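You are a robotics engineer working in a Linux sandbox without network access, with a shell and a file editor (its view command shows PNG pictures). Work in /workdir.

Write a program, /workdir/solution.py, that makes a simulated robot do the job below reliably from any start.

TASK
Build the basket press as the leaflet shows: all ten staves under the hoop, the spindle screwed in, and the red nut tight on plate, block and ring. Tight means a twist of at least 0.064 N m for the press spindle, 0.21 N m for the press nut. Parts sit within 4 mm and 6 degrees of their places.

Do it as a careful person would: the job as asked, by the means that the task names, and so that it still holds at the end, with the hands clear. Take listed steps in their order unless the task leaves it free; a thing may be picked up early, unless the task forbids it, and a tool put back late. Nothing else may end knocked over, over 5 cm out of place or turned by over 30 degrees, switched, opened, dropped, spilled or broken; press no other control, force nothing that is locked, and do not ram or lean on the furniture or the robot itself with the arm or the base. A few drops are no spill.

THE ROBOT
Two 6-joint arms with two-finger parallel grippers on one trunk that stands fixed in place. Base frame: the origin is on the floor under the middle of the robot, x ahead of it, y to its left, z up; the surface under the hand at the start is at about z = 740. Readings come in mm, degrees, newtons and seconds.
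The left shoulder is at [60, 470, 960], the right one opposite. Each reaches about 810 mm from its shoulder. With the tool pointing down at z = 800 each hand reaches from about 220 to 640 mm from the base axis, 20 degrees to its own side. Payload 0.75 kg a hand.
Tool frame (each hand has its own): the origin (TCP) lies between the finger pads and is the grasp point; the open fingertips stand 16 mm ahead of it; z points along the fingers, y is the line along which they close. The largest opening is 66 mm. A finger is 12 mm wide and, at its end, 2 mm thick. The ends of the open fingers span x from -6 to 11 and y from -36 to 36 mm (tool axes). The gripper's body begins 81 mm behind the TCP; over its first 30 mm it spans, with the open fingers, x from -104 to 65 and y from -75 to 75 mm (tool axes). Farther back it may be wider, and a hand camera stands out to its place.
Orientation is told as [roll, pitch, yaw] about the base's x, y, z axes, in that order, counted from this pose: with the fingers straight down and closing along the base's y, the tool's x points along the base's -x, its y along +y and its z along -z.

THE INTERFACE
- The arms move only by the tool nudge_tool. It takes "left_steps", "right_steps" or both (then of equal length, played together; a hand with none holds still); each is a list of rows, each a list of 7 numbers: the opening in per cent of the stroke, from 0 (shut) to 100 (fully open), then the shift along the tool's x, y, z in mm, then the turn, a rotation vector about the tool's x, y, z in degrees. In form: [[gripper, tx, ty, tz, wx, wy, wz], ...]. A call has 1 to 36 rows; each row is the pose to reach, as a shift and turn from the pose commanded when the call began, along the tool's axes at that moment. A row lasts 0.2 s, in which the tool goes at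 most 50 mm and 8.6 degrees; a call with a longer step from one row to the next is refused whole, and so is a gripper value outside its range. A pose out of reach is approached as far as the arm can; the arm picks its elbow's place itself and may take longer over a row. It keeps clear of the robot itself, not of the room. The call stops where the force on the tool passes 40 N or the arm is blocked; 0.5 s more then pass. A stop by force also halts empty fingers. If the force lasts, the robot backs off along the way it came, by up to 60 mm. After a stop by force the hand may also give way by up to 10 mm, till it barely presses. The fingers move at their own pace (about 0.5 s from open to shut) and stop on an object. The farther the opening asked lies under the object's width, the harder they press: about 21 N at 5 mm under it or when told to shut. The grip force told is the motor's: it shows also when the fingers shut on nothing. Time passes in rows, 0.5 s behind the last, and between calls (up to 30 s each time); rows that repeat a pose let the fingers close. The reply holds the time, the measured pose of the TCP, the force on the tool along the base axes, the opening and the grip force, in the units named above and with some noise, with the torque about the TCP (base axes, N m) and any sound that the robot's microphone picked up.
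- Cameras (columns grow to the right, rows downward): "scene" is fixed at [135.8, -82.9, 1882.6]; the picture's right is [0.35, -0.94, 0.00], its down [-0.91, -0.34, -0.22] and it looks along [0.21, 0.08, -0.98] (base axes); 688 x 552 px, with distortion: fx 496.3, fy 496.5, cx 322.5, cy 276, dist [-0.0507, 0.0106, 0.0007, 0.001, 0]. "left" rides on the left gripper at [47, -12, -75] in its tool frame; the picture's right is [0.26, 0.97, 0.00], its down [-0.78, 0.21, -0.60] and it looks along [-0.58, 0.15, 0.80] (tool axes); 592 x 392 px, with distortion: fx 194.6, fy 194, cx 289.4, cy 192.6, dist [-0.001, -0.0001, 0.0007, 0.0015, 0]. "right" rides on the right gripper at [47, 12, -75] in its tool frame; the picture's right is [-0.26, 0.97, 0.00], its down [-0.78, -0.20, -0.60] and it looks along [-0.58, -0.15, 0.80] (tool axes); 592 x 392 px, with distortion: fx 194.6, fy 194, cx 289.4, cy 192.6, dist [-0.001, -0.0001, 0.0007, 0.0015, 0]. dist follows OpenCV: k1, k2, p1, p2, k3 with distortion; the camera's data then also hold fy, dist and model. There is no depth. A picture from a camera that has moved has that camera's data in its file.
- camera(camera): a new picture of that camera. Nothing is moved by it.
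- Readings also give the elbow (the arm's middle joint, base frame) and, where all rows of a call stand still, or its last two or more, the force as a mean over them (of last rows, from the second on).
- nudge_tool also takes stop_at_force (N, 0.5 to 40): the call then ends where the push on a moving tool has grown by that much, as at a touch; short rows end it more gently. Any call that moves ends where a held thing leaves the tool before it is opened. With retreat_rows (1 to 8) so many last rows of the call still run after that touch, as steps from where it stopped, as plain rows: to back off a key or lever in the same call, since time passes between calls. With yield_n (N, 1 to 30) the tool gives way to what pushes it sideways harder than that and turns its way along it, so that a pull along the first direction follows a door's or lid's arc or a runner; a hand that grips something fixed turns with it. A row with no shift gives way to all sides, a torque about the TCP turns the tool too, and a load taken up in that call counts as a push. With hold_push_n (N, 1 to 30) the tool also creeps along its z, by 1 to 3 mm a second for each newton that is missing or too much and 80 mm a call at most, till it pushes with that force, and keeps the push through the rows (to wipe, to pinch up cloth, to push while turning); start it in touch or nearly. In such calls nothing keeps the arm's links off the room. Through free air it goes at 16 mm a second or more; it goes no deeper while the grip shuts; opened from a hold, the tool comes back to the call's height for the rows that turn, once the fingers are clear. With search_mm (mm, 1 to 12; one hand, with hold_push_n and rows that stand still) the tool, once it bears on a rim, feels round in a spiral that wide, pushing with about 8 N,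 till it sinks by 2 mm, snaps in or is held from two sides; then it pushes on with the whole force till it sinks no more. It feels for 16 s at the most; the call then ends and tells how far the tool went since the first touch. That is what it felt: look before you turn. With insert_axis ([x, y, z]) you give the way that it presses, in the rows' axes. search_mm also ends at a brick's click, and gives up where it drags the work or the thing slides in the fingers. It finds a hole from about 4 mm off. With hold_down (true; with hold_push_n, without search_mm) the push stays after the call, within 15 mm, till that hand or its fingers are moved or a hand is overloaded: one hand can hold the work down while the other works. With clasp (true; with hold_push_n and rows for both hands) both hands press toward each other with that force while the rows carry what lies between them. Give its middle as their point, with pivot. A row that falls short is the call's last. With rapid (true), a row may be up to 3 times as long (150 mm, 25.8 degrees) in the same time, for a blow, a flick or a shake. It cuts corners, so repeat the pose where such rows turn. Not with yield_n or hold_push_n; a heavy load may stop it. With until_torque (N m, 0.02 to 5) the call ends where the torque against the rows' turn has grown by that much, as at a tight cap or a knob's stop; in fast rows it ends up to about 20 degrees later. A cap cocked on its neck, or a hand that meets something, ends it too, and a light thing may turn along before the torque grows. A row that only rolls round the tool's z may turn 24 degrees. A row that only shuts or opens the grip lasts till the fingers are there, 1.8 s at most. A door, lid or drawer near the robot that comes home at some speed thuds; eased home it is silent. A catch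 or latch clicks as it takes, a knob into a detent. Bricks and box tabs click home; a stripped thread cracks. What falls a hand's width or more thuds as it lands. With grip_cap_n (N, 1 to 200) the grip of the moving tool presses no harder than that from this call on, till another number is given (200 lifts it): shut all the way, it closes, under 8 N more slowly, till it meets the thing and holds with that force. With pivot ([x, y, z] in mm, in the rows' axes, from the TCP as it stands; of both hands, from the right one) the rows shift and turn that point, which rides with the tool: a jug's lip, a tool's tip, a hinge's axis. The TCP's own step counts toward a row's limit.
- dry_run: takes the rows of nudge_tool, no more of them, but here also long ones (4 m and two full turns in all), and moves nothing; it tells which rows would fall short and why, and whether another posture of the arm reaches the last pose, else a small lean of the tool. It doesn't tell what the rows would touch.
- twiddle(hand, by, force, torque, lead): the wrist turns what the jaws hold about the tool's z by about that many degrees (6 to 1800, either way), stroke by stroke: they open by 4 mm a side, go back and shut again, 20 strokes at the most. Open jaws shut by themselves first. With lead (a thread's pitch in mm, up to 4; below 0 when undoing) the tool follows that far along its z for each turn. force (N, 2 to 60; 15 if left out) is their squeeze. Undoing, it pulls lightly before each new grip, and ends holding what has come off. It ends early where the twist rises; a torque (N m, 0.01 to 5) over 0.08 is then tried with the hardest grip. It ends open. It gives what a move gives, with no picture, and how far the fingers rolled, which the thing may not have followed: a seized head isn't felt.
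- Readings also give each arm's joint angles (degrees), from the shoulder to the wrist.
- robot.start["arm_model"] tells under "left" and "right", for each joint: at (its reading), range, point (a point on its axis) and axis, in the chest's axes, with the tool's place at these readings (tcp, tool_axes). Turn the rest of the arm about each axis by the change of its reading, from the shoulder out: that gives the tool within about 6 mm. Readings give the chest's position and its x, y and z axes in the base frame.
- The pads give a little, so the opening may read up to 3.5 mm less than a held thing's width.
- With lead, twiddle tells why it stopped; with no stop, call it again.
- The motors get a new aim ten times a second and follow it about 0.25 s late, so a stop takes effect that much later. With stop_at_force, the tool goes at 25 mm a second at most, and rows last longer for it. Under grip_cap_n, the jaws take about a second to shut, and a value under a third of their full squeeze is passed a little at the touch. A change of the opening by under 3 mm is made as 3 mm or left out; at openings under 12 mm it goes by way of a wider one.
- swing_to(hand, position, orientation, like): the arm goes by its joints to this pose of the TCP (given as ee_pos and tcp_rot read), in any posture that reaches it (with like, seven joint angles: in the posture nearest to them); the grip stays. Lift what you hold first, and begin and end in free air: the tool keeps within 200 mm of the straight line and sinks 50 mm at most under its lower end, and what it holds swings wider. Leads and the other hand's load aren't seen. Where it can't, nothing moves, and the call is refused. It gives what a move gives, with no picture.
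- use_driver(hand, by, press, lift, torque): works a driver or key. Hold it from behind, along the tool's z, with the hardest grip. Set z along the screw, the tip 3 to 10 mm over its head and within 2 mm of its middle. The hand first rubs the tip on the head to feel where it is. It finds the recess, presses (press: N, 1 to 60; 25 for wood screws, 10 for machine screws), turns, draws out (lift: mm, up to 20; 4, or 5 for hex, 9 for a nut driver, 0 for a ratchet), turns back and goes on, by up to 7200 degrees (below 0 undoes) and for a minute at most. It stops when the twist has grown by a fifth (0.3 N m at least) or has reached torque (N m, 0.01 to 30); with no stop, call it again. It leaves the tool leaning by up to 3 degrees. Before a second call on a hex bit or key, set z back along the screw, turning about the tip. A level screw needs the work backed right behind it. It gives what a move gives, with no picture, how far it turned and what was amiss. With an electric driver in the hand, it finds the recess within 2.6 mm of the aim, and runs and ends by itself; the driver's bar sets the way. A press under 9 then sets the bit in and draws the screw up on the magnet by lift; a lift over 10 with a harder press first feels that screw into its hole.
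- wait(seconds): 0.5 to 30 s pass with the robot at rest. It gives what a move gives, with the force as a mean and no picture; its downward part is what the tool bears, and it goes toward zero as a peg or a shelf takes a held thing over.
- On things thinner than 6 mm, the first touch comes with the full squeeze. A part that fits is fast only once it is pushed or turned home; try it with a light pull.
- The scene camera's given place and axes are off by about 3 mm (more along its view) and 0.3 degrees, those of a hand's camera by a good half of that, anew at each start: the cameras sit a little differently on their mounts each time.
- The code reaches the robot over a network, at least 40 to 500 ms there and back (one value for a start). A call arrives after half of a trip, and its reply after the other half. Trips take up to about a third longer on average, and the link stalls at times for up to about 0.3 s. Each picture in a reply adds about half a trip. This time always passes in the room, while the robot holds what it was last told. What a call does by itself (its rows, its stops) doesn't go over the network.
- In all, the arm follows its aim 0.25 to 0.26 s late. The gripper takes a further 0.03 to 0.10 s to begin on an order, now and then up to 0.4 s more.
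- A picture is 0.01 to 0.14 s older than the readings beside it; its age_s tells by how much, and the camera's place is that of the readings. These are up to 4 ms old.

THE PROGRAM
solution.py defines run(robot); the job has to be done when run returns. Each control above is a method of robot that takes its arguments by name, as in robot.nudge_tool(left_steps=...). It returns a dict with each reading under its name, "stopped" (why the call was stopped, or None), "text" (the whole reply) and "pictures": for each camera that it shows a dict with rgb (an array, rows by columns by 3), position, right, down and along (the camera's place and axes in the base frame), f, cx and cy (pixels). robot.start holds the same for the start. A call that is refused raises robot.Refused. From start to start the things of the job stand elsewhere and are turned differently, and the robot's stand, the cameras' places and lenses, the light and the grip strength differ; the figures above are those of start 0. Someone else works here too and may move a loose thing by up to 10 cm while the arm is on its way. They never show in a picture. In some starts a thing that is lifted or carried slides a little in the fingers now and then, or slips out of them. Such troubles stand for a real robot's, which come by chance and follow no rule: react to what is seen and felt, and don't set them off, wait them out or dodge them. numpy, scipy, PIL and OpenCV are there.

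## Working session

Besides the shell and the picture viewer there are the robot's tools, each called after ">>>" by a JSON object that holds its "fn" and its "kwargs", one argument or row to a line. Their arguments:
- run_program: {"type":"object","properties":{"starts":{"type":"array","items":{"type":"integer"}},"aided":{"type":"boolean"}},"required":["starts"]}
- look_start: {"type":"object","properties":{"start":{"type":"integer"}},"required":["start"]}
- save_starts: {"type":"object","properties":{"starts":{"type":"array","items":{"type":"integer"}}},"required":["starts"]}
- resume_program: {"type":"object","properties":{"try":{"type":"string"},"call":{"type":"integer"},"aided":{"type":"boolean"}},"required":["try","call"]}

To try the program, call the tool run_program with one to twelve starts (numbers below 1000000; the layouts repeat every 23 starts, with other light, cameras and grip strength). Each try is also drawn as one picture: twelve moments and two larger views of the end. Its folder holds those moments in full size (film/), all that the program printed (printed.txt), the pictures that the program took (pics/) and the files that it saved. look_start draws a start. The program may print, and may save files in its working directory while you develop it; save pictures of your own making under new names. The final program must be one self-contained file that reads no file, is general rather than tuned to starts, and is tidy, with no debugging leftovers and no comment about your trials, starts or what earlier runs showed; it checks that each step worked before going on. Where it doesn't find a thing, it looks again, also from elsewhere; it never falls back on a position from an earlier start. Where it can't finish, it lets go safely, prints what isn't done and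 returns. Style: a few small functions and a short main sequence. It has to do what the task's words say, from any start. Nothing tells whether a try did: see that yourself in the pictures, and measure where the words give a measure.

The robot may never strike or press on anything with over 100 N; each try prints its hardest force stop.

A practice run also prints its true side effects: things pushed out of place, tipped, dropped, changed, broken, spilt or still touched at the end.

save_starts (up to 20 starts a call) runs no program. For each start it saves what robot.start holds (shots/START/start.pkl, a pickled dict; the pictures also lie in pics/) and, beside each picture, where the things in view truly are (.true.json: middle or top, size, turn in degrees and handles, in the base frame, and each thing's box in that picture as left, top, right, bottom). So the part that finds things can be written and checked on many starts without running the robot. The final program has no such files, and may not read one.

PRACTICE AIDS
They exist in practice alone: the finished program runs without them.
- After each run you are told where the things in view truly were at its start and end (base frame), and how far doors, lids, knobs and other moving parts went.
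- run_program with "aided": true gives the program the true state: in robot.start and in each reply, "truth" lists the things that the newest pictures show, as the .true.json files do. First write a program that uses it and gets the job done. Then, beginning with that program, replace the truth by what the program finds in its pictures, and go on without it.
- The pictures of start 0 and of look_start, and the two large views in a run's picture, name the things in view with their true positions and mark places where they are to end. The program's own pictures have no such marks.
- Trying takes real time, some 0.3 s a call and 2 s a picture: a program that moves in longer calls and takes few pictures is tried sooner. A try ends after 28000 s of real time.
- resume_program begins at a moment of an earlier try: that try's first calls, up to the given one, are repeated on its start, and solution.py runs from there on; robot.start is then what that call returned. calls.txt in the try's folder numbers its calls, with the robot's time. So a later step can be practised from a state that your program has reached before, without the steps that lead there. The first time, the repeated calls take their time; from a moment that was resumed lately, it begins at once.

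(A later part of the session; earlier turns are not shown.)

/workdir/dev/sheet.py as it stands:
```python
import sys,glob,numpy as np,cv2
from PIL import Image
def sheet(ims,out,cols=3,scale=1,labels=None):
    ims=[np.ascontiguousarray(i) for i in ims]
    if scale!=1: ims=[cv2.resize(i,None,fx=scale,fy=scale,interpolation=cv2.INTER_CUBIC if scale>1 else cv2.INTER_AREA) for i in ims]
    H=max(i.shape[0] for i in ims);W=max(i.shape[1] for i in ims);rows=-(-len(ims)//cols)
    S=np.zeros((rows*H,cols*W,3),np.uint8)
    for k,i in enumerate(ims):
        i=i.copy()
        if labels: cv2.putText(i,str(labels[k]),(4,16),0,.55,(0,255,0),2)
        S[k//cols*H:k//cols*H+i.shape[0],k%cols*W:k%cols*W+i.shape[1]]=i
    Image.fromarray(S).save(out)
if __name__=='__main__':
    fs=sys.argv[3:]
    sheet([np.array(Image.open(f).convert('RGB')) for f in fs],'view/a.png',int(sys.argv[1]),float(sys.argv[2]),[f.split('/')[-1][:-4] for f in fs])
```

```bash
cd /workdir; cat src/g_shove.py; cat dev/x_slip.py; ls dev; P=runs/049_start104/pics; ls $P | grep png | sort -n | tail -22 | tr '\n' ' '; python3 dev/sheet.py 2 1.2 $(ls $P/*left.png | sort -t/ -k4 -n | tail -1) $(ls $P/*scene.png | sort -t/ -k4 -n | tail -1)
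```

```text
# ---------------------------------------------------------------- pushing a fallen part into the open

RUN_UP = 16.                      # how far behind the part the fingertips are set down


def shoves(cell, thing):
    """Pushes that bring a lying part nearer and into the open: their gain, starting point and shift."""
    solids = [(t.body, inv(t.pose())) for t in cell.standing() if t is not thing]
    solids += [(body, inv(T)) for body, T in [STAND, *cell.fences]]
    cloud, axis = tf(thing.pose(), thing.body.cloud), tf(thing.pose(), np.linspace(0, thing.body.high * UP, 4))
    middle, along = np.r_[thing.middle()[:2], cloud[:, 2].min() + 3.5], heading(thing.pose()[:, 2])

    def room(points, limit):
        return min(body.distance(tf(back, points), limit) for body, back in solids)

    def worth(points):
        reach = min(norm((points.mean(0) - shoulder)[:2]) for shoulder in SHOULDER.values())
        return np.mean([room(point[None], 100) for point in points]) - .4 * max(reach - 400, 0)

    floor = min(room(cloud + 2 * UP, 2) - 2.5, -1)
    for side, skew in product(evenly(4), radians(range(-25, 26, 5))):
        normal, way = rot(2, along + side)[:, 0], rot(2, along + side + skew)[:, 0]
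        behind = ((middle - cloud) @ normal).max()
        start = middle - behind * normal + min(behind, 14) * (normal - way) - RUN_UP * way
        for length in range(10, 181, 10):
            if room(cloud + length * way + 2 * UP, 2) < floor:
                break
            if length % 30 == 0:
                yield worth(axis + length * way) - worth(axis) - length * abs(skew) / 8, start, (length + RUN_UP) * way


def plan_shove(cell, thing):
    """The arm, and the tool poses through which its shut fingers push the part; None if that is of no use."""
    spaces = [[Space(cell, arm, other_at_rest(cell, arm), without) for without in ([], [thing])] for arm in cell.arms]
    attitudes = sorted(product(range(-40, 41, 20), range(0, 51, 10), range(-90, 91, 30)), key=norm)
    for gain, start, by in sorted((s for s in shoves(cell, thing) if s[0] > 5), key=lambda s: -s[0]):
        for (turn, tilt, roll), (before, during) in product(attitudes, spaces):
            arm = before.arm
            R = leaning(heading(start + by / 2 - SHOULDER[arm.side]) + radians(turn), radians(tilt), radians(roll))
            tool = pose(R, start - R @ (np.mean(PAD), 0, TIP) + abs(R[2, 0]) * np.ptp(PAD) / 2 * UP)
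            poses = [shifted(tool, step) for step in line_points(0 * by, by, 15)]
            if max(strain(ik(arm.side, T)) for T in (tool, poses[-1])) < 20 and all(
                    (q := arm.link.solve(T)) is not None and (before if T is poses[0] else during).gap(q, 0, 2) > 1.5
                    for T in poses) and before.way_out(tool, 0, 45) is not None:
                return arm, poses


def shove(cell, thing, seat):
    """Pushes a lying part to a better place, and finds it there. Returns whether there was a way to."""
    plan = None if thing.lost_at is not None or thing.upright() else plan_shove(cell, thing)
    if plan:
        (arm, poses), cell.work = plan, Work(thing, seat)
        by = poses[-1][:3, 3] - poses[0][:3, 3]
        say('shove', arm.side, thing.middle(), poses[0][:3, 3], poses[0][:3, 2], by, now(cell))  #dbg
        reach_for(cell, arm, thing, inv(thing.pose()) @ poses[0], 0)
        offset = arm.link.pose()[:3, 3] - poses[0][:3, 3]
        arm.trace([shifted(T, offset - 2 * UP) for T in poses[1:]])
        say('  shoved', arm.link.pose()[:3, 3] - poses[-1][:3, 3], arm.force)  #dbg
        T = shifted(thing.pose(), by - RUN_UP / 2 * unit(by))
        thing.put(T, np.multiply(ON_TABLE, 2), None, pose(p=tf(T, thing.body.middle)))
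        recover(cell)
    return bool(plan)
SLIP = {'left': None, 'rng': None, 'done': [], 'P': dict(stave=.3, other=.75)}
_close_on, _nudge = close_on, Cell.nudge


def close_on(arm, grip, name):
    _close_on(arm, grip, name)
    if SLIP['rng'] is None:
        SLIP['rng'] = np.random.default_rng(int(abs(arm.q.sum()) * 1e5))
    rng, SLIP['left'] = SLIP['rng'], None
    if sys._getframe(1).f_code.co_name == 'pick' and arm.cell.work.thing.upright():
        if rng.random() < (SLIP['P']['stave'] if name == 'stave' else SLIP['P'].get(name, SLIP['P']['other']) * (name not in SLIP['done'])):
            SLIP['left'] = int(rng.integers(10, 38))


def nudge(self, side, rows):
    arm = next(a for a in self.arms if a.side == side)
    callers = [f.name for f in traceback.extract_stack()]
    if SLIP['left'] is None or not arm.held or rows[0][0] > 0 or 'lower' in callers:
        return _nudge(self, side, rows)
    if SLIP['left'] >= len(rows):
        SLIP['left'] -= len(rows)
        return _nudge(self, side, rows)
    k, SLIP['left'] = SLIP['left'], None
    SLIP['done'].append(arm.held.kind)
    rows = (rows + rows[-1:] * 4)[:min(k, 28) + 4]
    rows = rows[:-4] + [[min((arm.width + 7) / .66, 100), *r[1:]] for r in rows[-4:]] + [[0, *rows[-1][1:]]] * 3
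    reply = dict(_nudge(self, side, rows), stopped='injected slip')
    say('INJECT', arm.held.kind, arm.held.middle(), arm.width)
    return reply


Cell.nudge = nudge
B0.pkl
C0.pkl
V.pkl
V2.pkl
__pycache__
ba.py
ba2.py
ba3.py
basepos.py
body.py
build.py
cov.py
crop.py
ctl.py
ctl2.py
dims.py
dims2.py
drift.py
dry.py
ed.py
exp.py
fake.py
falls.py
g1.py
g2.py
g3.py
grab.py
kin.py
lean.py
lean2.py
lean3.py
lib.py
lint.py
logbot.py
lost
mont.py
mont2.py
moved.py
moves.py
o.py
places.json
rd.py
rep.py
replay.py
rob.py
scenes.py
sheet.py
short.py
sv.py
t1.py
t10.py
t11.py
t12.py
t13.py
t14.py
t15.py
t16.py
t17.py
t18.py
t19.py
t2.py
t20.py
t21.py
t22.py
t3.py
t4.py
t5.py
t6.py
t7.py
t8.py
t9.py
tab.py
tail.py
tilt.py
track.py
tries.py
tune.py
tune2.py
u1.py
u2.py
u3.py
u4.py
u5.py
u6.py
u7.py
u8.py
u9.py
v1.py
v2.py
vis.py
w0.py
w1.py
w2.py
w3.py
w4.py
wp.py
ws.py
x_body.py
x_centre.py
x_drop.py
x_one.py
x_slip.py
y1.py
y10.py
y11.py
y12.py
y13.py
y14.py
y15.py
y16.py
y17.py
y18.py
y19.py
y2.py
y20.py
y21.py
y22.py
y23.py
y3.py
y4.py
y5.py
y6.py
y7.py
y8.py
y9.py
682_left.png 689_left.png 693_left.png 694_right.png 698_left.png 702_left.png 703_right.png 710_left.png 711_right.png 714_left.png 715_right.png 720_scene.png 723_right.png 725_right.png 727_right.png 730_left.png 732_left.png 734_left.png 739_left.png 744_left.png 749_left.png 755_left.png 
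```

View /workdir/view/a.png

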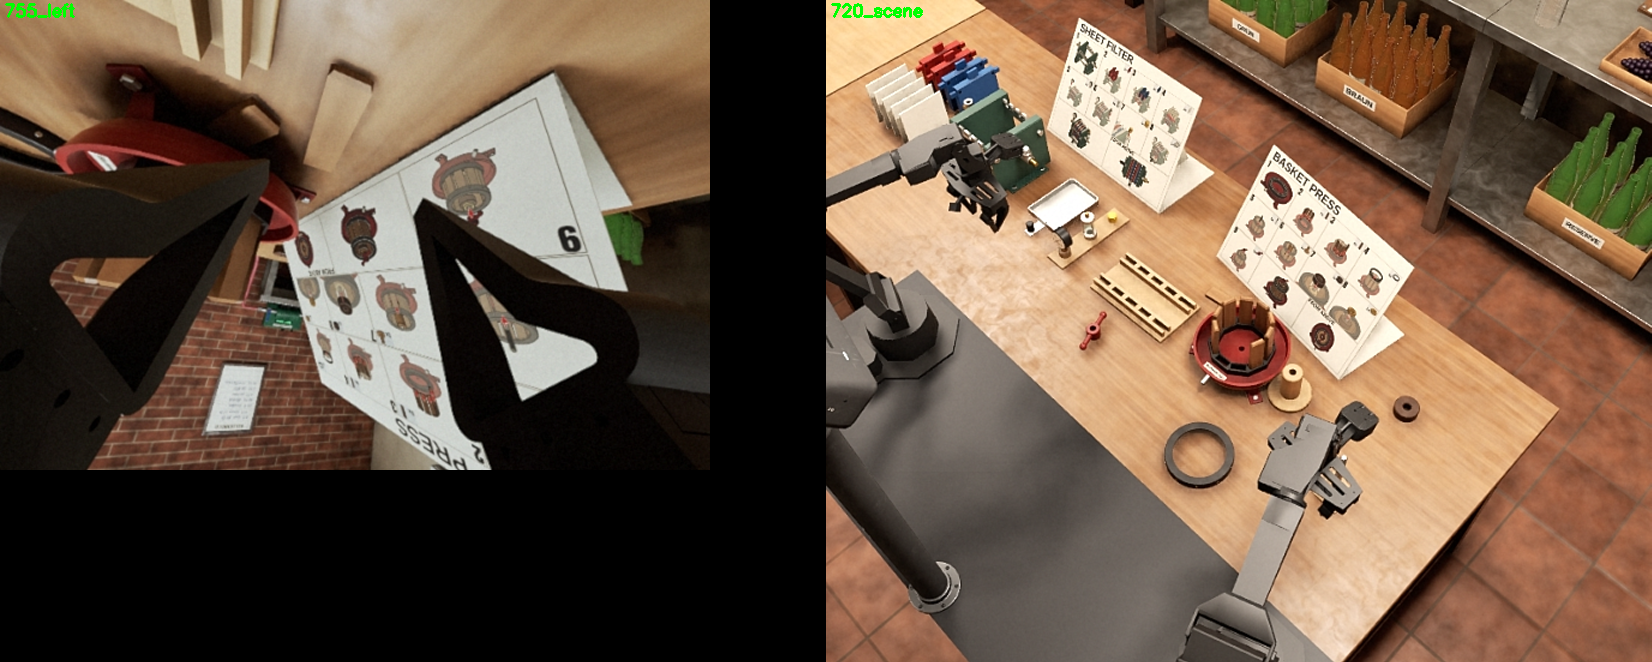

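```bash
cd /workdir/dev; ls lost | wc -l; ls lost | head -60 | tr '\n' ' '; grep -l "lost/" *.py; for f in $(grep -l "lost/" *.py | tail -3); do echo "--- $f"; cat $f | cut -c1-220; done
```

```text
20
25_490.pkl 36_165.pkl 36_300.pkl 36_453.pkl 36_552.pkl 36_85.pkl 37_249.pkl 37_427.pkl 40_339.pkl 40_481.pkl 40_533.pkl 41_162.pkl 41_331.pkl 41_551.pkl 42_78.pkl 43_266.pkl 43_302.pkl 43_371.pkl 43_422.pkl 43_74.pkl grab.py
ws.py
--- grab.py
"grab.py RUN...: saves the state at each first look of a search for a stave"
from replay import *
for run in sys.argv[1:]:
    L=open(f'/workdir/runs/{run}/o.txt').read().split('\n');last=None;todo=[]
    for l in L:
        if l[5:].startswith('TROUBLE'): last=int(l.split()[0]),l
        if 'searched' in l and last:
            if 'stave slipped' in last[1] or 'left the tool' in last[1]: todo.append((last[0],int(l.split()[0])))
            last=None
    for ck,n in todo:
        def patch(ns):
            def places(cell,thing,seat,views):
                if thing.kind=='stave':
                    robot,cell.robot=cell.robot,None;ns['register']()
                    for v in views: v.image=None;v.last=None
                    true=[t for e in load_log(run)[0] if ck<e[0]<=n and e[1]=='camera' for t in e[3].get('truth') or [] if 'oak' in t['name']]
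                    true=list({tuple(t['centre']):t for t in true}.values())
                    pickle.dump((cell,views,thing,seat,true,'slip'),open(f'/workdir/dev/lost/{run[-2:]}_{n}.pkl','wb'));print(run,ck,n,len(views),flush=True)
                raise Stop
            ns['resting_places']=places
        replay(run,ck,n+1,patch=patch)
--- ws.py
"search benchmark: ws.py k n [filter]"
from w0 import *
FILES=sorted(glob.glob('/workdir/dev/lost/*.pkl'))+FILES
def name(f): return f[-15:-4].replace('/drop0',':').split('/')[-1]
def load(f):
    cell,views,thing,seat,lost,mode=loaddrop(f)
    if mode!='slip':
        for t in cell.things: t.lost_at=None
        thing.lost_at=np.r_[seat[:2],780];seat=None
        if not hasattr(cell,'fences'): cell.fences=[]
    for t in cell.things: t.body=BODIES[t.kind]
    return cell,views,thing,seat,lost
if __name__=='__main__':
  k,n=map(int,sys.argv[1:3]);lib.say=lambda *a:None
  for f in [f for f in FILES if len(sys.argv)<4 or any(a in name(f) for a in sys.argv[3:])][k::n]:
    cell,views,thing,seat,lost=load(f);t0=time.time();out=[];b=cell.belief;x,P=b.x,b.P
    if not any(l[2]>8 for l in lost): continue
    thing.put(NOWHERE,ON_TABLE);x,P=b.x,b.P
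    for T in islice(toppled(cell,thing,views),6):
        b.x,b.P=x,P;thing.put(T@pose(p=-thing.body.middle),(2.5,2.5,.5,.3,.3,2),None,pose(p=T[:3,3]));s=fit_all(views,[thing]);c2=thing.middle()
        l=min(lost,key=lambda l:norm(c2-l[0]));d=norm(c2-l[0])
        out.append('%.0f/%.0f'%(100*thing.merit,100*s)+('*%.0f'%d if d<9 else '~' if d<40 else 'L' if c2[0]>690 else ''));thing.put(NOWHERE,ON_TABLE)
    print(name(f),[l[2] for l in lost if l[2]>8],' '.join(out),'%.0fs'%(time.time()-t0),flush=True)
```

```bash
cd /workdir; wc -l src/*.py; cat src/h_screw.py
```

```text
   225 src/a_geometry.py
    89 src/b_models.py
   381 src/c_vision.py
   194 src/d_robot.py
   294 src/e_plan.py
    58 src/e_travel.py
   126 src/f_fallen.py
   163 src/f_survey.py
   253 src/g_handle.py
   119 src/g_install.py
   104 src/g_recover.py
    62 src/g_shove.py
   169 src/h_screw.py
   134 src/i_main.py
  2371 total
# ---------------------------------------------------------------- screwing

PITCH = 2.
SPINDLE_TWIST = .064                                  # N m
NUT_PUSH = 9.5                                        # N on a wing, which makes .36 N m
DRAG = 7.                                             # N that the joints' friction feigns at the most
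SPINDLE_HOME, NUT_HOME = FLOOR - 10, FLOOR + 120      # heights of their feet over the table when tight
NUT_PLAY = (.3, .3, 1, .2, .2, 12)                    # how well its place is known after a stroke
CRANK, WING = 38., 17.5                               # where a finger pushes on a wing: radius and height
ABOVE = 42.                                           # how high the fingers are lifted to pass over the wings
FIRST, LAST = radians(275), radians(45)               # bearings between which a stroke on the nut runs


def axle_seat(cell, height, mouth=0, drops=(0,), sweep=0):
    return Seat(cell.the('base'), flat(0, 0, FLOOR + height), evenly(72 if sweep else 24), mouth, drops, radians(sweep))


def height_of(cell, thing):
    return (inv(cell.the('base').pose()) @ thing.pose())[2, 3]


def widest_stroke(cell, spindle):
    """Hand, grip and directions of the fingers (falling) for the longest stroke on the spindle."""
    best, foot = (-np.inf,), spindle.pose()[:3, 3]
    for arm in cell.arms:
        space, ahead = Space(cell, arm, other_at_rest(cell, arm)), heading(foot - SHOULDER[arm.side])
        for grip in GRIPS['spindle']:
            angles = []
            for angle in ahead + radians(np.arange(90, -91, -5)):
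                q = arm.link.solve(flat(*foot, angle) @ grip.tool)
                angles = angles[-20:] + [angle] if strain(q) < 12 and space.gap(q, grip.spread, 6) > 5 else []
                merit, middle = len(angles) - grip.cost / 2, flat(*foot, (angles or [0])[len(angles) // 2]) @ grip.tool
                if merit > best[0] and (not angles or space.way_out(middle, grip.spread, 45) is not None):
                    best = merit, arm, grip, angles
    if len(best[3]) < 7:
        raise Trouble('neither hand can turn the spindle')
    return best[1:]


def screw_spindle(cell, spindle):
    """Turns the spindle stroke by stroke till it is down and the jaws slip on it."""
    arm, grip, angles = widest_stroke(cell, spindle)
    say('strokes', arm.side, len(angles) * 5 - 5, describe(Plan(0, arm, grip, None, None)), now(cell))  #dbg
    base, middle, due = cell.the('base'), angles[len(angles) // 2], (height_of(cell, spindle) - SPINDLE_HOME) / PITCH
    angles, twists = np.linspace(angles[0], angles[-1], len(angles) // 3 + 1), []

    def tool(angle):
        return flat(*spindle.pose()[:3, 3], angle) @ grip.tool

    def direction():
        return middle + (heading((arm.link.pose() @ inv(grip.tool))[:, 0]) - middle + pi) % (2 * pi) - pi

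    reach_for(cell, arm, spindle, inv(spindle.pose()) @ tool(middle), grip.spread)
    while not twists or due > .5 or due > -1.7 and min(twists[-2:]) < np.median(twists) + SPINDLE_TWIST:
        arm.trace([tool(angle) for angle in angles[::-1] if angle > direction()] or [tool(angles[0])])
        arm.settle(np.zeros(3), tool(angles[0])[:3, 3], 2.5)
        close_on(arm, grip, 'spindle')
        first = direction()
        arm.trace([tool(angle) for angle in angles[1:]])
        due -= (first - direction()) / (2 * pi)
        spindle.put(flat(0, 0, SPINDLE_HOME + PITCH * max(due, 0)), IN_SEAT['spindle'], base)
        twists.append(arm.torque[2])
        say('  stroke %.2f' % due, arm.width, arm.force, arm.torque, truth(cell, spindle))  #dbg
        arm.grip(grip.spread)
    arm.trace([tool(angle) for angle in angles[::-1] if angle < middle] + [tool(middle)])
    leave(cell, arm)
    confirm(cell, spindle, axle_seat(cell, SPINDLE_HOME - FLOOR), 0, [arm])


class Crank(namedtuple('Crank', 'arm ahead tilt')):
    """A way to push the nut's wings round with shut fingers. Bearings count from the direction ahead."""

    def tool(self, nut, bearing, lift=0.):
        azimuth = self.ahead + np.interp(bearing, (LAST, FIRST), radians([-22, 28]))
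        at = nut.pose()[:3, 3] + rot(2, self.ahead + bearing) @ (CRANK, 0, lift)
        return pose(p=at) @ pinch(azimuth, self.tilt + self.tilt / 8 * cos(bearing), 0, WING)

    def bearing(self, nut):
        """Where the fingers cross the height of the wings."""
        tool = self.arm.link.pose()
        at = (tool @ inv(pinch(heading(tool[:, 2]), np.arccos(-tool[2, 2]), 0, WING)) - nut.pose())[:3, 3]
        return (heading(at) - self.ahead) % (2 * pi)

    def onward(self, nut):
        return -rot(2, self.ahead + self.bearing(nut))[:, 1]

    def push(self, nut):
        return -self.arm.force @ self.onward(nut)


def best_crank(cell, nut):
    best, least, lifts = None, np.inf, (NUT_HOME - height_of(cell, nut), ABOVE)
    for arm in cell.arms:
        space = Space(cell, arm, other_at_rest(cell, arm), [nut])
        for turn, tilt in product(range(-30, 31, 10), range(15, 66, 5)):
            crank = Crank(arm, heading(nut.pose()[:3, 3] - SHOULDER[arm.side]) + radians(turn), radians(tilt))
            postures = [arm.link.solve(crank.tool(nut, b, lift)) for b in np.linspace(LAST, FIRST, 9) for lift in lifts]
            cost = max(map(strain, postures)) + ((tilt - 25) / 8) ** 2
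            if cost < least and min(space.gap(q, 0, 5) for q in postures[::2]) > 3:
                best, least = crank, cost
    if best is None:
        raise Trouble('neither hand can turn the nut')
    return best


def bear_on(crank, nut, drag):
    """Pushes ever harder on a wing that holds the fingers back. Returns whether the nut is tight."""
    force, at, net = 3, crank.bearing(nut), 0
    with suppress(Trouble):
        while at > LAST + radians(10) and force < 3 * NUT_PUSH and net < NUT_PUSH:
            crank.arm.trace([crank.tool(nut, at - radians(3))], force * crank.onward(nut))
            before, at = at, crank.bearing(nut)
            force += 1 if at > before - radians(6) else 0
            net = max(net, crank.push(nut) - np.interp(at, *zip(*sorted(drag.items()))))
            say('  push %.0f at %.0f %.1f net %.1f' % (force, np.degrees(at), crank.push(nut), net), crank.arm.force, truth(crank.arm.cell, nut))  #dbg
    return net > .8 * NUT_PUSH


def push_wing(crank, nut, bearings, drag):
    """Pushes a wing on step by step. Returns whether the nut is tight.

    drag gathers, by bearing, the push that the joints' friction feigns while the nut turns freely.
    """
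    for bearing in bearings:
        crank.arm.trace([crank.tool(nut, bearing + radians(a)) for a in (5, 0)])
        if crank.bearing(nut) > bearing + radians(11) or crank.push(nut) > drag.get(bearing, DRAG) + 4:
            return bear_on(crank, nut, drag)
        drag[bearing] = min(drag.get(bearing, np.inf), crank.push(nut))
    return False


def find_wing(cell, crank, nut):
    """Looks at the nut. Returns the bearing at which the fingers go down behind a wing, and the way left to screw."""
    base = cell.the('base')
    places = [(nut.local() @ flat(0, 0, 0, a), NUT_PLAY, base) for a in radians(range(0, 180, 20))]
    if guess(sight(cell, [crank.arm], base, nut)[0], nut, places, .65) < SEEN:
        raise Trouble('the nut is not where it was')
    entry = FIRST - (FIRST - radians(40) + crank.ahead - heading(nut.pose()[:, 0])) % pi
    say('  entry %.0f height %.1f' % (np.degrees(entry), height_of(cell, nut) - NUT_HOME), truth(cell, nut))  #dbg
    return entry, height_of(cell, nut) - NUT_HOME


def screw_nut(cell, nut):
    """Pushes the nut's wings round, half a turn a stroke, till it is down and tight."""
    crank, base, tight = best_crank(cell, nut), cell.the('base'), False
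    arm, steps, drag = crank.arm, np.arange(LAST, FIRST, radians(10))[::-1], {0: DRAG, 2 * pi: DRAG}
    say('crank', arm.side, np.degrees(crank[1:]), now(cell))  #dbg
    park(cell, cell.other(arm))
    leave(cell, arm)
    arm.grip(0)
    approach(cell, arm, crank.tool(nut, LAST, ABOVE), 6)
    arm.line(crank.tool(nut, LAST, ABOVE))
    for _ in range(24):
        entry, height = find_wing(cell, crank, nut)
        loose, bearings = height > 3.5, steps[steps < entry - .05]
        if tight and not loose:
            return
        arm.trace([crank.tool(nut, bearing, ABOVE) for bearing in np.linspace(LAST, entry, 9)]
                  + [crank.tool(nut, entry, lift) for lift in np.linspace(ABOVE, 0, 4)[1:]])
        if loose:
            arm.trace([crank.tool(nut, bearing) for bearing in bearings[:-1]])
        tight = push_wing(crank, nut, bearings[-1:] if loose else bearings, drag)
        finger = crank.bearing(nut)
        back = min(finger + .25, FIRST)
        arm.trace([crank.tool(nut, back, lift) for lift in np.linspace(0, ABOVE, 4)]
                  + [crank.tool(nut, bearing, ABOVE) for bearing in np.linspace(back, LAST, 9) if finger > LAST + .2])
        yaw = crank.ahead + finger - radians(18) - heading(base.pose()[:, 0])
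        nut.put(flat(0, 0, NUT_HOME + max(height - PITCH / 2, 0), yaw), NUT_PLAY, base)
    raise Trouble('the nut is not tight')
```

```bash
cd /workdir; cat src/g_recover.py src/f_fallen.py
```

```text
# ---------------------------------------------------------------- after a mishap

ON_HOOP = radians(24)             # the lean of a spindle that has toppled inside the basket
PROOF = {'stave': (.68, .55), 'spindle': (.6, .48)}       # shares of the edges that end a first and a second search


def lose(thing):
    if thing.lost_at is None:
        thing.lost_at = np.r_[thing.middle()[:2], TABLE + 40]
    thing.put(NOWHERE, ON_TABLE)


def let_go(cell, arm):
    """Opens the fingers a little and draws them out. Where a part that they held has got to is not known."""
    if arm.held:
        lose(arm.held)
    arm.held = None
    if arm.opening == 0:
        arm.grip(arm.width + 10)
    leave(cell, arm)


def put_away(cell, arm):
    """Sets down what the hand holds in the easiest free place, else where it belongs, else by feel on the table."""
    thing = arm.held

    def effort(seat):
        return best_end(cell, arm, seat).cost + 10 * (seat.parent is cell.the('base'))

    with suppress(Trouble):
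        show(cell, arm)
    for seat in sorted(stopovers(cell, thing.kind), key=effort)[:2] + [cell.work.seat] * (cell.work.seat is not OFFER):
        with suppress(Trouble):
            if arm.held and arm.width > EMPTY:
                place(cell, arm, seat)
    if arm.held and arm.width > EMPTY:
        ends = [best_end(cell, arm, seat, thing.grip.tool) for seat in table_spots(cell, thing.kind)]
        if not any(end.poses for end in ends):
            raise Trouble(f'no room to put the {thing.kind} down')
        low, high = min(ends, key=lambda end: end.cost).poses
        approach(cell, arm, high, 12)
        descend(arm, (low @ thing.local())[:3, 3] - 12 * UP, TABLE + 20)


def free_hands(cell):
    for arm in sorted(cell.arms, key=lambda arm: arm.held is not None):
        if arm.held and arm.width > EMPTY and (cell.work.seat is OFFER or not cell.work.seat.under(arm.held)):
            put_away(cell, arm)
        let_go(cell, arm)


def resting_places(cell, thing, seat, views):
    """Where a lost part may be, as arguments of put: in a seat close by, or, if it is long, anyhow."""
    winged = thing.kind == 'nut'
    sigma = np.multiply(IN_SEAT[thing.kind], (1, 1, 5, 3, 1, 20 if winged else 1))
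    for spot in [seat] + stopovers(cell, thing.kind):
        if spot.parent and norm((spot.pose()[:3, 3] - thing.lost_at)[:2]) < 60:
            for angle in radians(range(0, 180, 20 if winged else 180)):
                thing.depth = spot.mouth
                yield spot.local @ flat(0, 0, 0, angle), sigma, spot.parent
    floor = cell.the('base').pose() @ flat(0, 0, FLOOR - 3)
    if thing.kind == 'spindle' and norm((floor[:3, 3] - thing.lost_at)[:2]) < 60:
        for T in (floor @ flat(0, 0, 0, angle) @ pose(rot(1, ON_HOOP)) for angle in evenly(24)):
            yield T, (1.5, 4, 3, 4, 4, .1), None, T @ pose(p=(0, 0, 112))
    if thing.kind in FALLEN_GRIPS:
        thing.put(NOWHERE, ON_TABLE)
        for T in islice(toppled(cell, thing, views), 6):
            yield T @ pose(p=-thing.body.middle), (2.5, 2.5, .5, .3, .3, 2), None, pose(p=T[:3, 3])


def search(cell, thing, seat):
    """Looks for a lost part around the place where it was last, and then around the likeliest place."""
    views, target = [], thing.lost_at
    for needed in PROOF.get(thing.kind, [.55]):
        views += look_around(cell, target)
        share = guess(views, thing, resting_places(cell, thing, seat, views))
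        say('  searched %.2f' % share, thing.parent and thing.parent.kind, thing.middle(), thing.pose()[2, :3], truth(cell, thing))  #dbg
        if share > needed:
            if thing.kind == 'spindle' and abs(thing.pose()[2, 2]) < .5:
                tell_ends(views, thing)
            thing.lost_at, thing.depth = None, thing.depth if thing.parent else 0
            return
        target = thing.middle() if share > SEEN else target
        lose(thing)
    if thing.kind not in FALLEN_GRIPS:
        survey(cell, [thing])
        thing.lost_at, thing.depth = None, 0


def recover(cell):
    """Frees the hands, and makes sure where the part in work is and what it stands in."""
    free_hands(cell)
    if cell.work:
        thing, seat = cell.work
        if thing.lost_at is None:
            stand = thing.parent or thing
            views = inspect(cell, [thing, stand])
            if stand.kind not in ('base', *FALLEN_GRIPS) and refit(views, cell.kit(stand), [stand]) < SEEN + .1:
                survey(cell, [stand])
            elif refit(views, [thing], [thing]) < SEEN + .1:
                lose(thing)
        if thing.lost_at is not None:
            search(cell, thing, seat)
        cell.work = None
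# ---------------------------------------------------------------- finding a long part that has fallen

SCATTER = 230.                    # how far from the hand a part may come to rest


def edge_field(image):
    """The edges of an image as doubled directions: complex numbers of a size up to 1."""
    image = np.log(image.clip(0) + 12)
    slope = cv2.Sobel(image, -1, 1, 0) - 1j * cv2.Sobel(image, -1, 0, 1)
    return ((slope ** 2).sum(2) / ((abs(slope) ** 2).sum(2) + .25)).astype(np.complex64)


class Clue:
    """The sharp edges in a picture that neither the known things nor the leaflet's drawings account for."""

    def __init__(self, view, things, leaflet):
        self.view, self.eye, screens = view, view.eye(), view.occluders()
        if view.fit(things, commit=False):
            self.eye = view.last.eye
        field, known = edge_field(view.image + 40), np.zeros((*view.image.shape[:2], 2), np.float32)
        field = gaussian_filter(field, .6) - gaussian_filter(field, 2.5)
        for a, middle, b in np.vstack([view.visible(thing, self.eye, screens)[1] for thing in things]):
            way = -2 * heading((b - a)[::-1])
            cv2.line(known, *np.rint([2 * a - middle, 2 * b - middle]).astype(int), (cos(way), sin(way)), 2)
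        alike = (field * (known @ [1, 1j])).real.clip(0) / (abs(field) + 1e-6)
        field *= (1 - alike ** 2) / (gaussian_filter(abs(field), 5) + .06)
        rays = view.rays(np.argwhere(np.ones(field.shape))[:, ::-1].astype(float))
        back = inv(leaflet.pose()) @ self.eye
        field[leaflet.body.solids[0].hides(back[:3, 3], tf(back, 2000 * rays), 4).reshape(field.shape)] = 0
        self.field = np.pad(field[1:-1, 1:-1], 1)

    def support(self, points, directions):
        """How well it shows edges that pass these points in these directions; a mean over each row."""
        uv = self.view.project(points, self.eye)
        way = np.angle((self.view.project(points + directions, self.eye) - uv) @ [1j, 1])
        column, row = np.moveaxis(np.rint(uv).clip(0, np.array(self.field.shape[::-1]) - 1).astype(int), -1, 0)
        return (self.field[row, column] * np.exp(-2j * way)).real.clip(-1, 1).mean(-1)

    def lines(self, length, near):
        """For each straight edge in the picture, the places in space (pairs of ends) where it may lie."""
        heights = TABLE + np.array([h for h in product(np.arange(2, 175, 3.5), repeat=2) if min(h) < 80])
        for segment in cv2.createLineSegmentDetector(quant=1).detect(self.view.image[..., 1].astype(np.uint8))[0]:
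            rays = self.view.rays(segment.reshape(2, 2)) @ self.eye[:3, :3].T
            ends = self.eye[:3, 3] + rays * ((heights - self.eye[2, 3]) / np.minimum(rays[:, 2], -.01))[..., None]
            span, away = norm(ends[:, 1] - ends[:, 0], axis=1), norm((ends.mean(1) - near)[:, :2], axis=1)
            ends = ends[(span > .3 * length) & (span < 1.1 * length) & (away < SCATTER)]
            if len(ends) and norm(segment[0, :2] - segment[0, 2:]) > 12 and line_support([self], ends[:1]) > .2:
                yield ends


def line_support(clues, ends):
    points = np.linspace(ends[:, 0], ends[:, 1], 11, axis=1)[:, 1:-1]
    return sum(clue.support(points, .01 * np.diff(ends, axis=1)) for clue in clues)


def rested(T, body):
    """The pose of a body's middle, set square and down on the table where it nearly is so."""
    up = T[2, :3] * (abs(T[2, :3]) > (.2, .2, .07))
    T = T @ twist(np.r_[0, 0, 0, np.cross(unit(up), T[2, :3])])
    floating = tf(T, body.cloud - body.middle)[:, 2].min() - TABLE
    return shifted(T, -floating * (floating < 4) * UP)


def likeliest(clues, size, turns, middles, count):
    """Of these poses of a bar of that size, the few whose edges show best and that can be at rest, with their merit."""
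    sides = list(product((-.5, .5), (-.5, .5), np.linspace(-.44, .44, 7)))
    ends = list(product((-.25, .25), (-.5, .5), (-.48, .48)))
    axes, directions = turns.as_matrix().swapaxes(1, 2), np.array([UP] * len(sides) + [(1, 0, 0)] * len(ends))
    points = (np.array(sides + ends) * size) @ axes + middles[:, None]
    up, floating = axes[..., 2], points[..., 2].min(1) - TABLE
    unrest = .4 * abs(up[:, 0] * up[:, 1]) + .4 * np.minimum(abs(up[:, 2]), .1)
    unrest += .01 * np.minimum(abs(floating), 4 - floating.clip(None, 0))
    merit = np.mean([clue.support(points, directions @ axes) for clue in clues], axis=0) - unrest
    order = np.argsort(-merit)[:count]
    return merit[order], turns[order], middles[order]


def rough_places(clues, size, near):
    """For each of the best straight edges in the pictures, the likeliest pose of a bar that has it for an edge."""
    corners, lines = np.tile(np.multiply([(-.5, -.5, 0)] * 2 + [(-.5, .5, 0)] * 2, size), (24, 1)), []
    for ends in (ends for clue in clues for ends in clue.lines(size[2], near)):
        merit = line_support(clues, ends) * norm(ends[:, 1] - ends[:, 0], axis=1) ** .5
        lines += [(merit[i], ends[i]) for i in np.argsort(-merit)[:2]]
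    for _, (a, b) in sorted(lines, key=lambda line: -line[0])[:200]:
        way = unit(b - a)
        rolls = Rotation.from_euler('zyz', [(r, np.arccos(way[2]), heading(way)) for r in evenly(24) for _ in range(4)])
        middles = np.tile([a + way * size[2] / 2, b - way * size[2] / 2], (48, 1))
        yield likeliest(clues, size, rolls, middles + rolls.apply(corners), 1)


def toppled(cell, thing, views):
    """Poses of its middle in which a long part that is lost may lie, lean or stand, the likeliest first."""
    others, size = [t for t in cell.landmarks() if t is not thing], thing.body.high - thing.body.low
    clues, rng, tried = [Clue(view, others, cell.the('leaflet')) for view in views], np.random.default_rng(0), []
    solids = [(t.body, t.pose()) for t in others] + cell.fences
    for merit, turns, middles in sorted(rough_places(clues, size, thing.lost_at), key=lambda place: -place[0][0]):
        T = pose(turns[0].as_matrix(), middles[0]) @ pose(p=-thing.body.middle)
        if len(tried) < 40 and all(body.distance(tf(inv(at) @ T, thing.body.cloud), 1) > -6 for body, at in solids):
            for spread in (2, 1.5, 1, .7, .5):
                i = rng.integers(len(turns), size=150)
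                shift, turn = np.hsplit(spread * rng.normal(size=(150, 6)) * (1, 1, 3, .02, .02, .12), 2)
                turns, middles = turns[i] * Rotation.from_rotvec(turn), middles[i] + turns[i].apply(shift)
                merit, turns, middles = likeliest(clues, size, turns, middles, 5)
            tried.append((merit[0], pose(turns[0].as_matrix(), middles[0])))
    tried.sort(key=lambda trial: -trial[0])
    for i, (merit, T) in enumerate(tried):
        if all(norm(T[:3, 3] - better[:3, 3]) > 6 for _, better in tried[:i]):
            thing.merit = merit  #dbg
            yield rested(T, thing.body)


def tell_ends(views, spindle):
    """Of the two ways round that the spindle may lie, takes that in which the stub at its foot shows best."""
    eyes = [(view, view.last.eye) for view in views if view.fit([spindle], commit=False)]

    def sharpness(rest):
        spindle.rest, total = rest, 0
        for view, eye in eyes:
            middles, uv = view.visible(spindle, eye, view.occluders())
            stub = uv[tf(inv(spindle.pose()), middles)[:, 2] < 9.5]
            if len(stub):
                step = view.contrast(stub, normals(stub), 1)[1][:, 1:-1].max(1)
                total += np.mean(step / (step + 4))
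        return total

    spindle.rest = max([spindle.rest, spindle.rest @ pose(rot(0, pi), 2 * spindle.body.middle)], key=sharpness)
```

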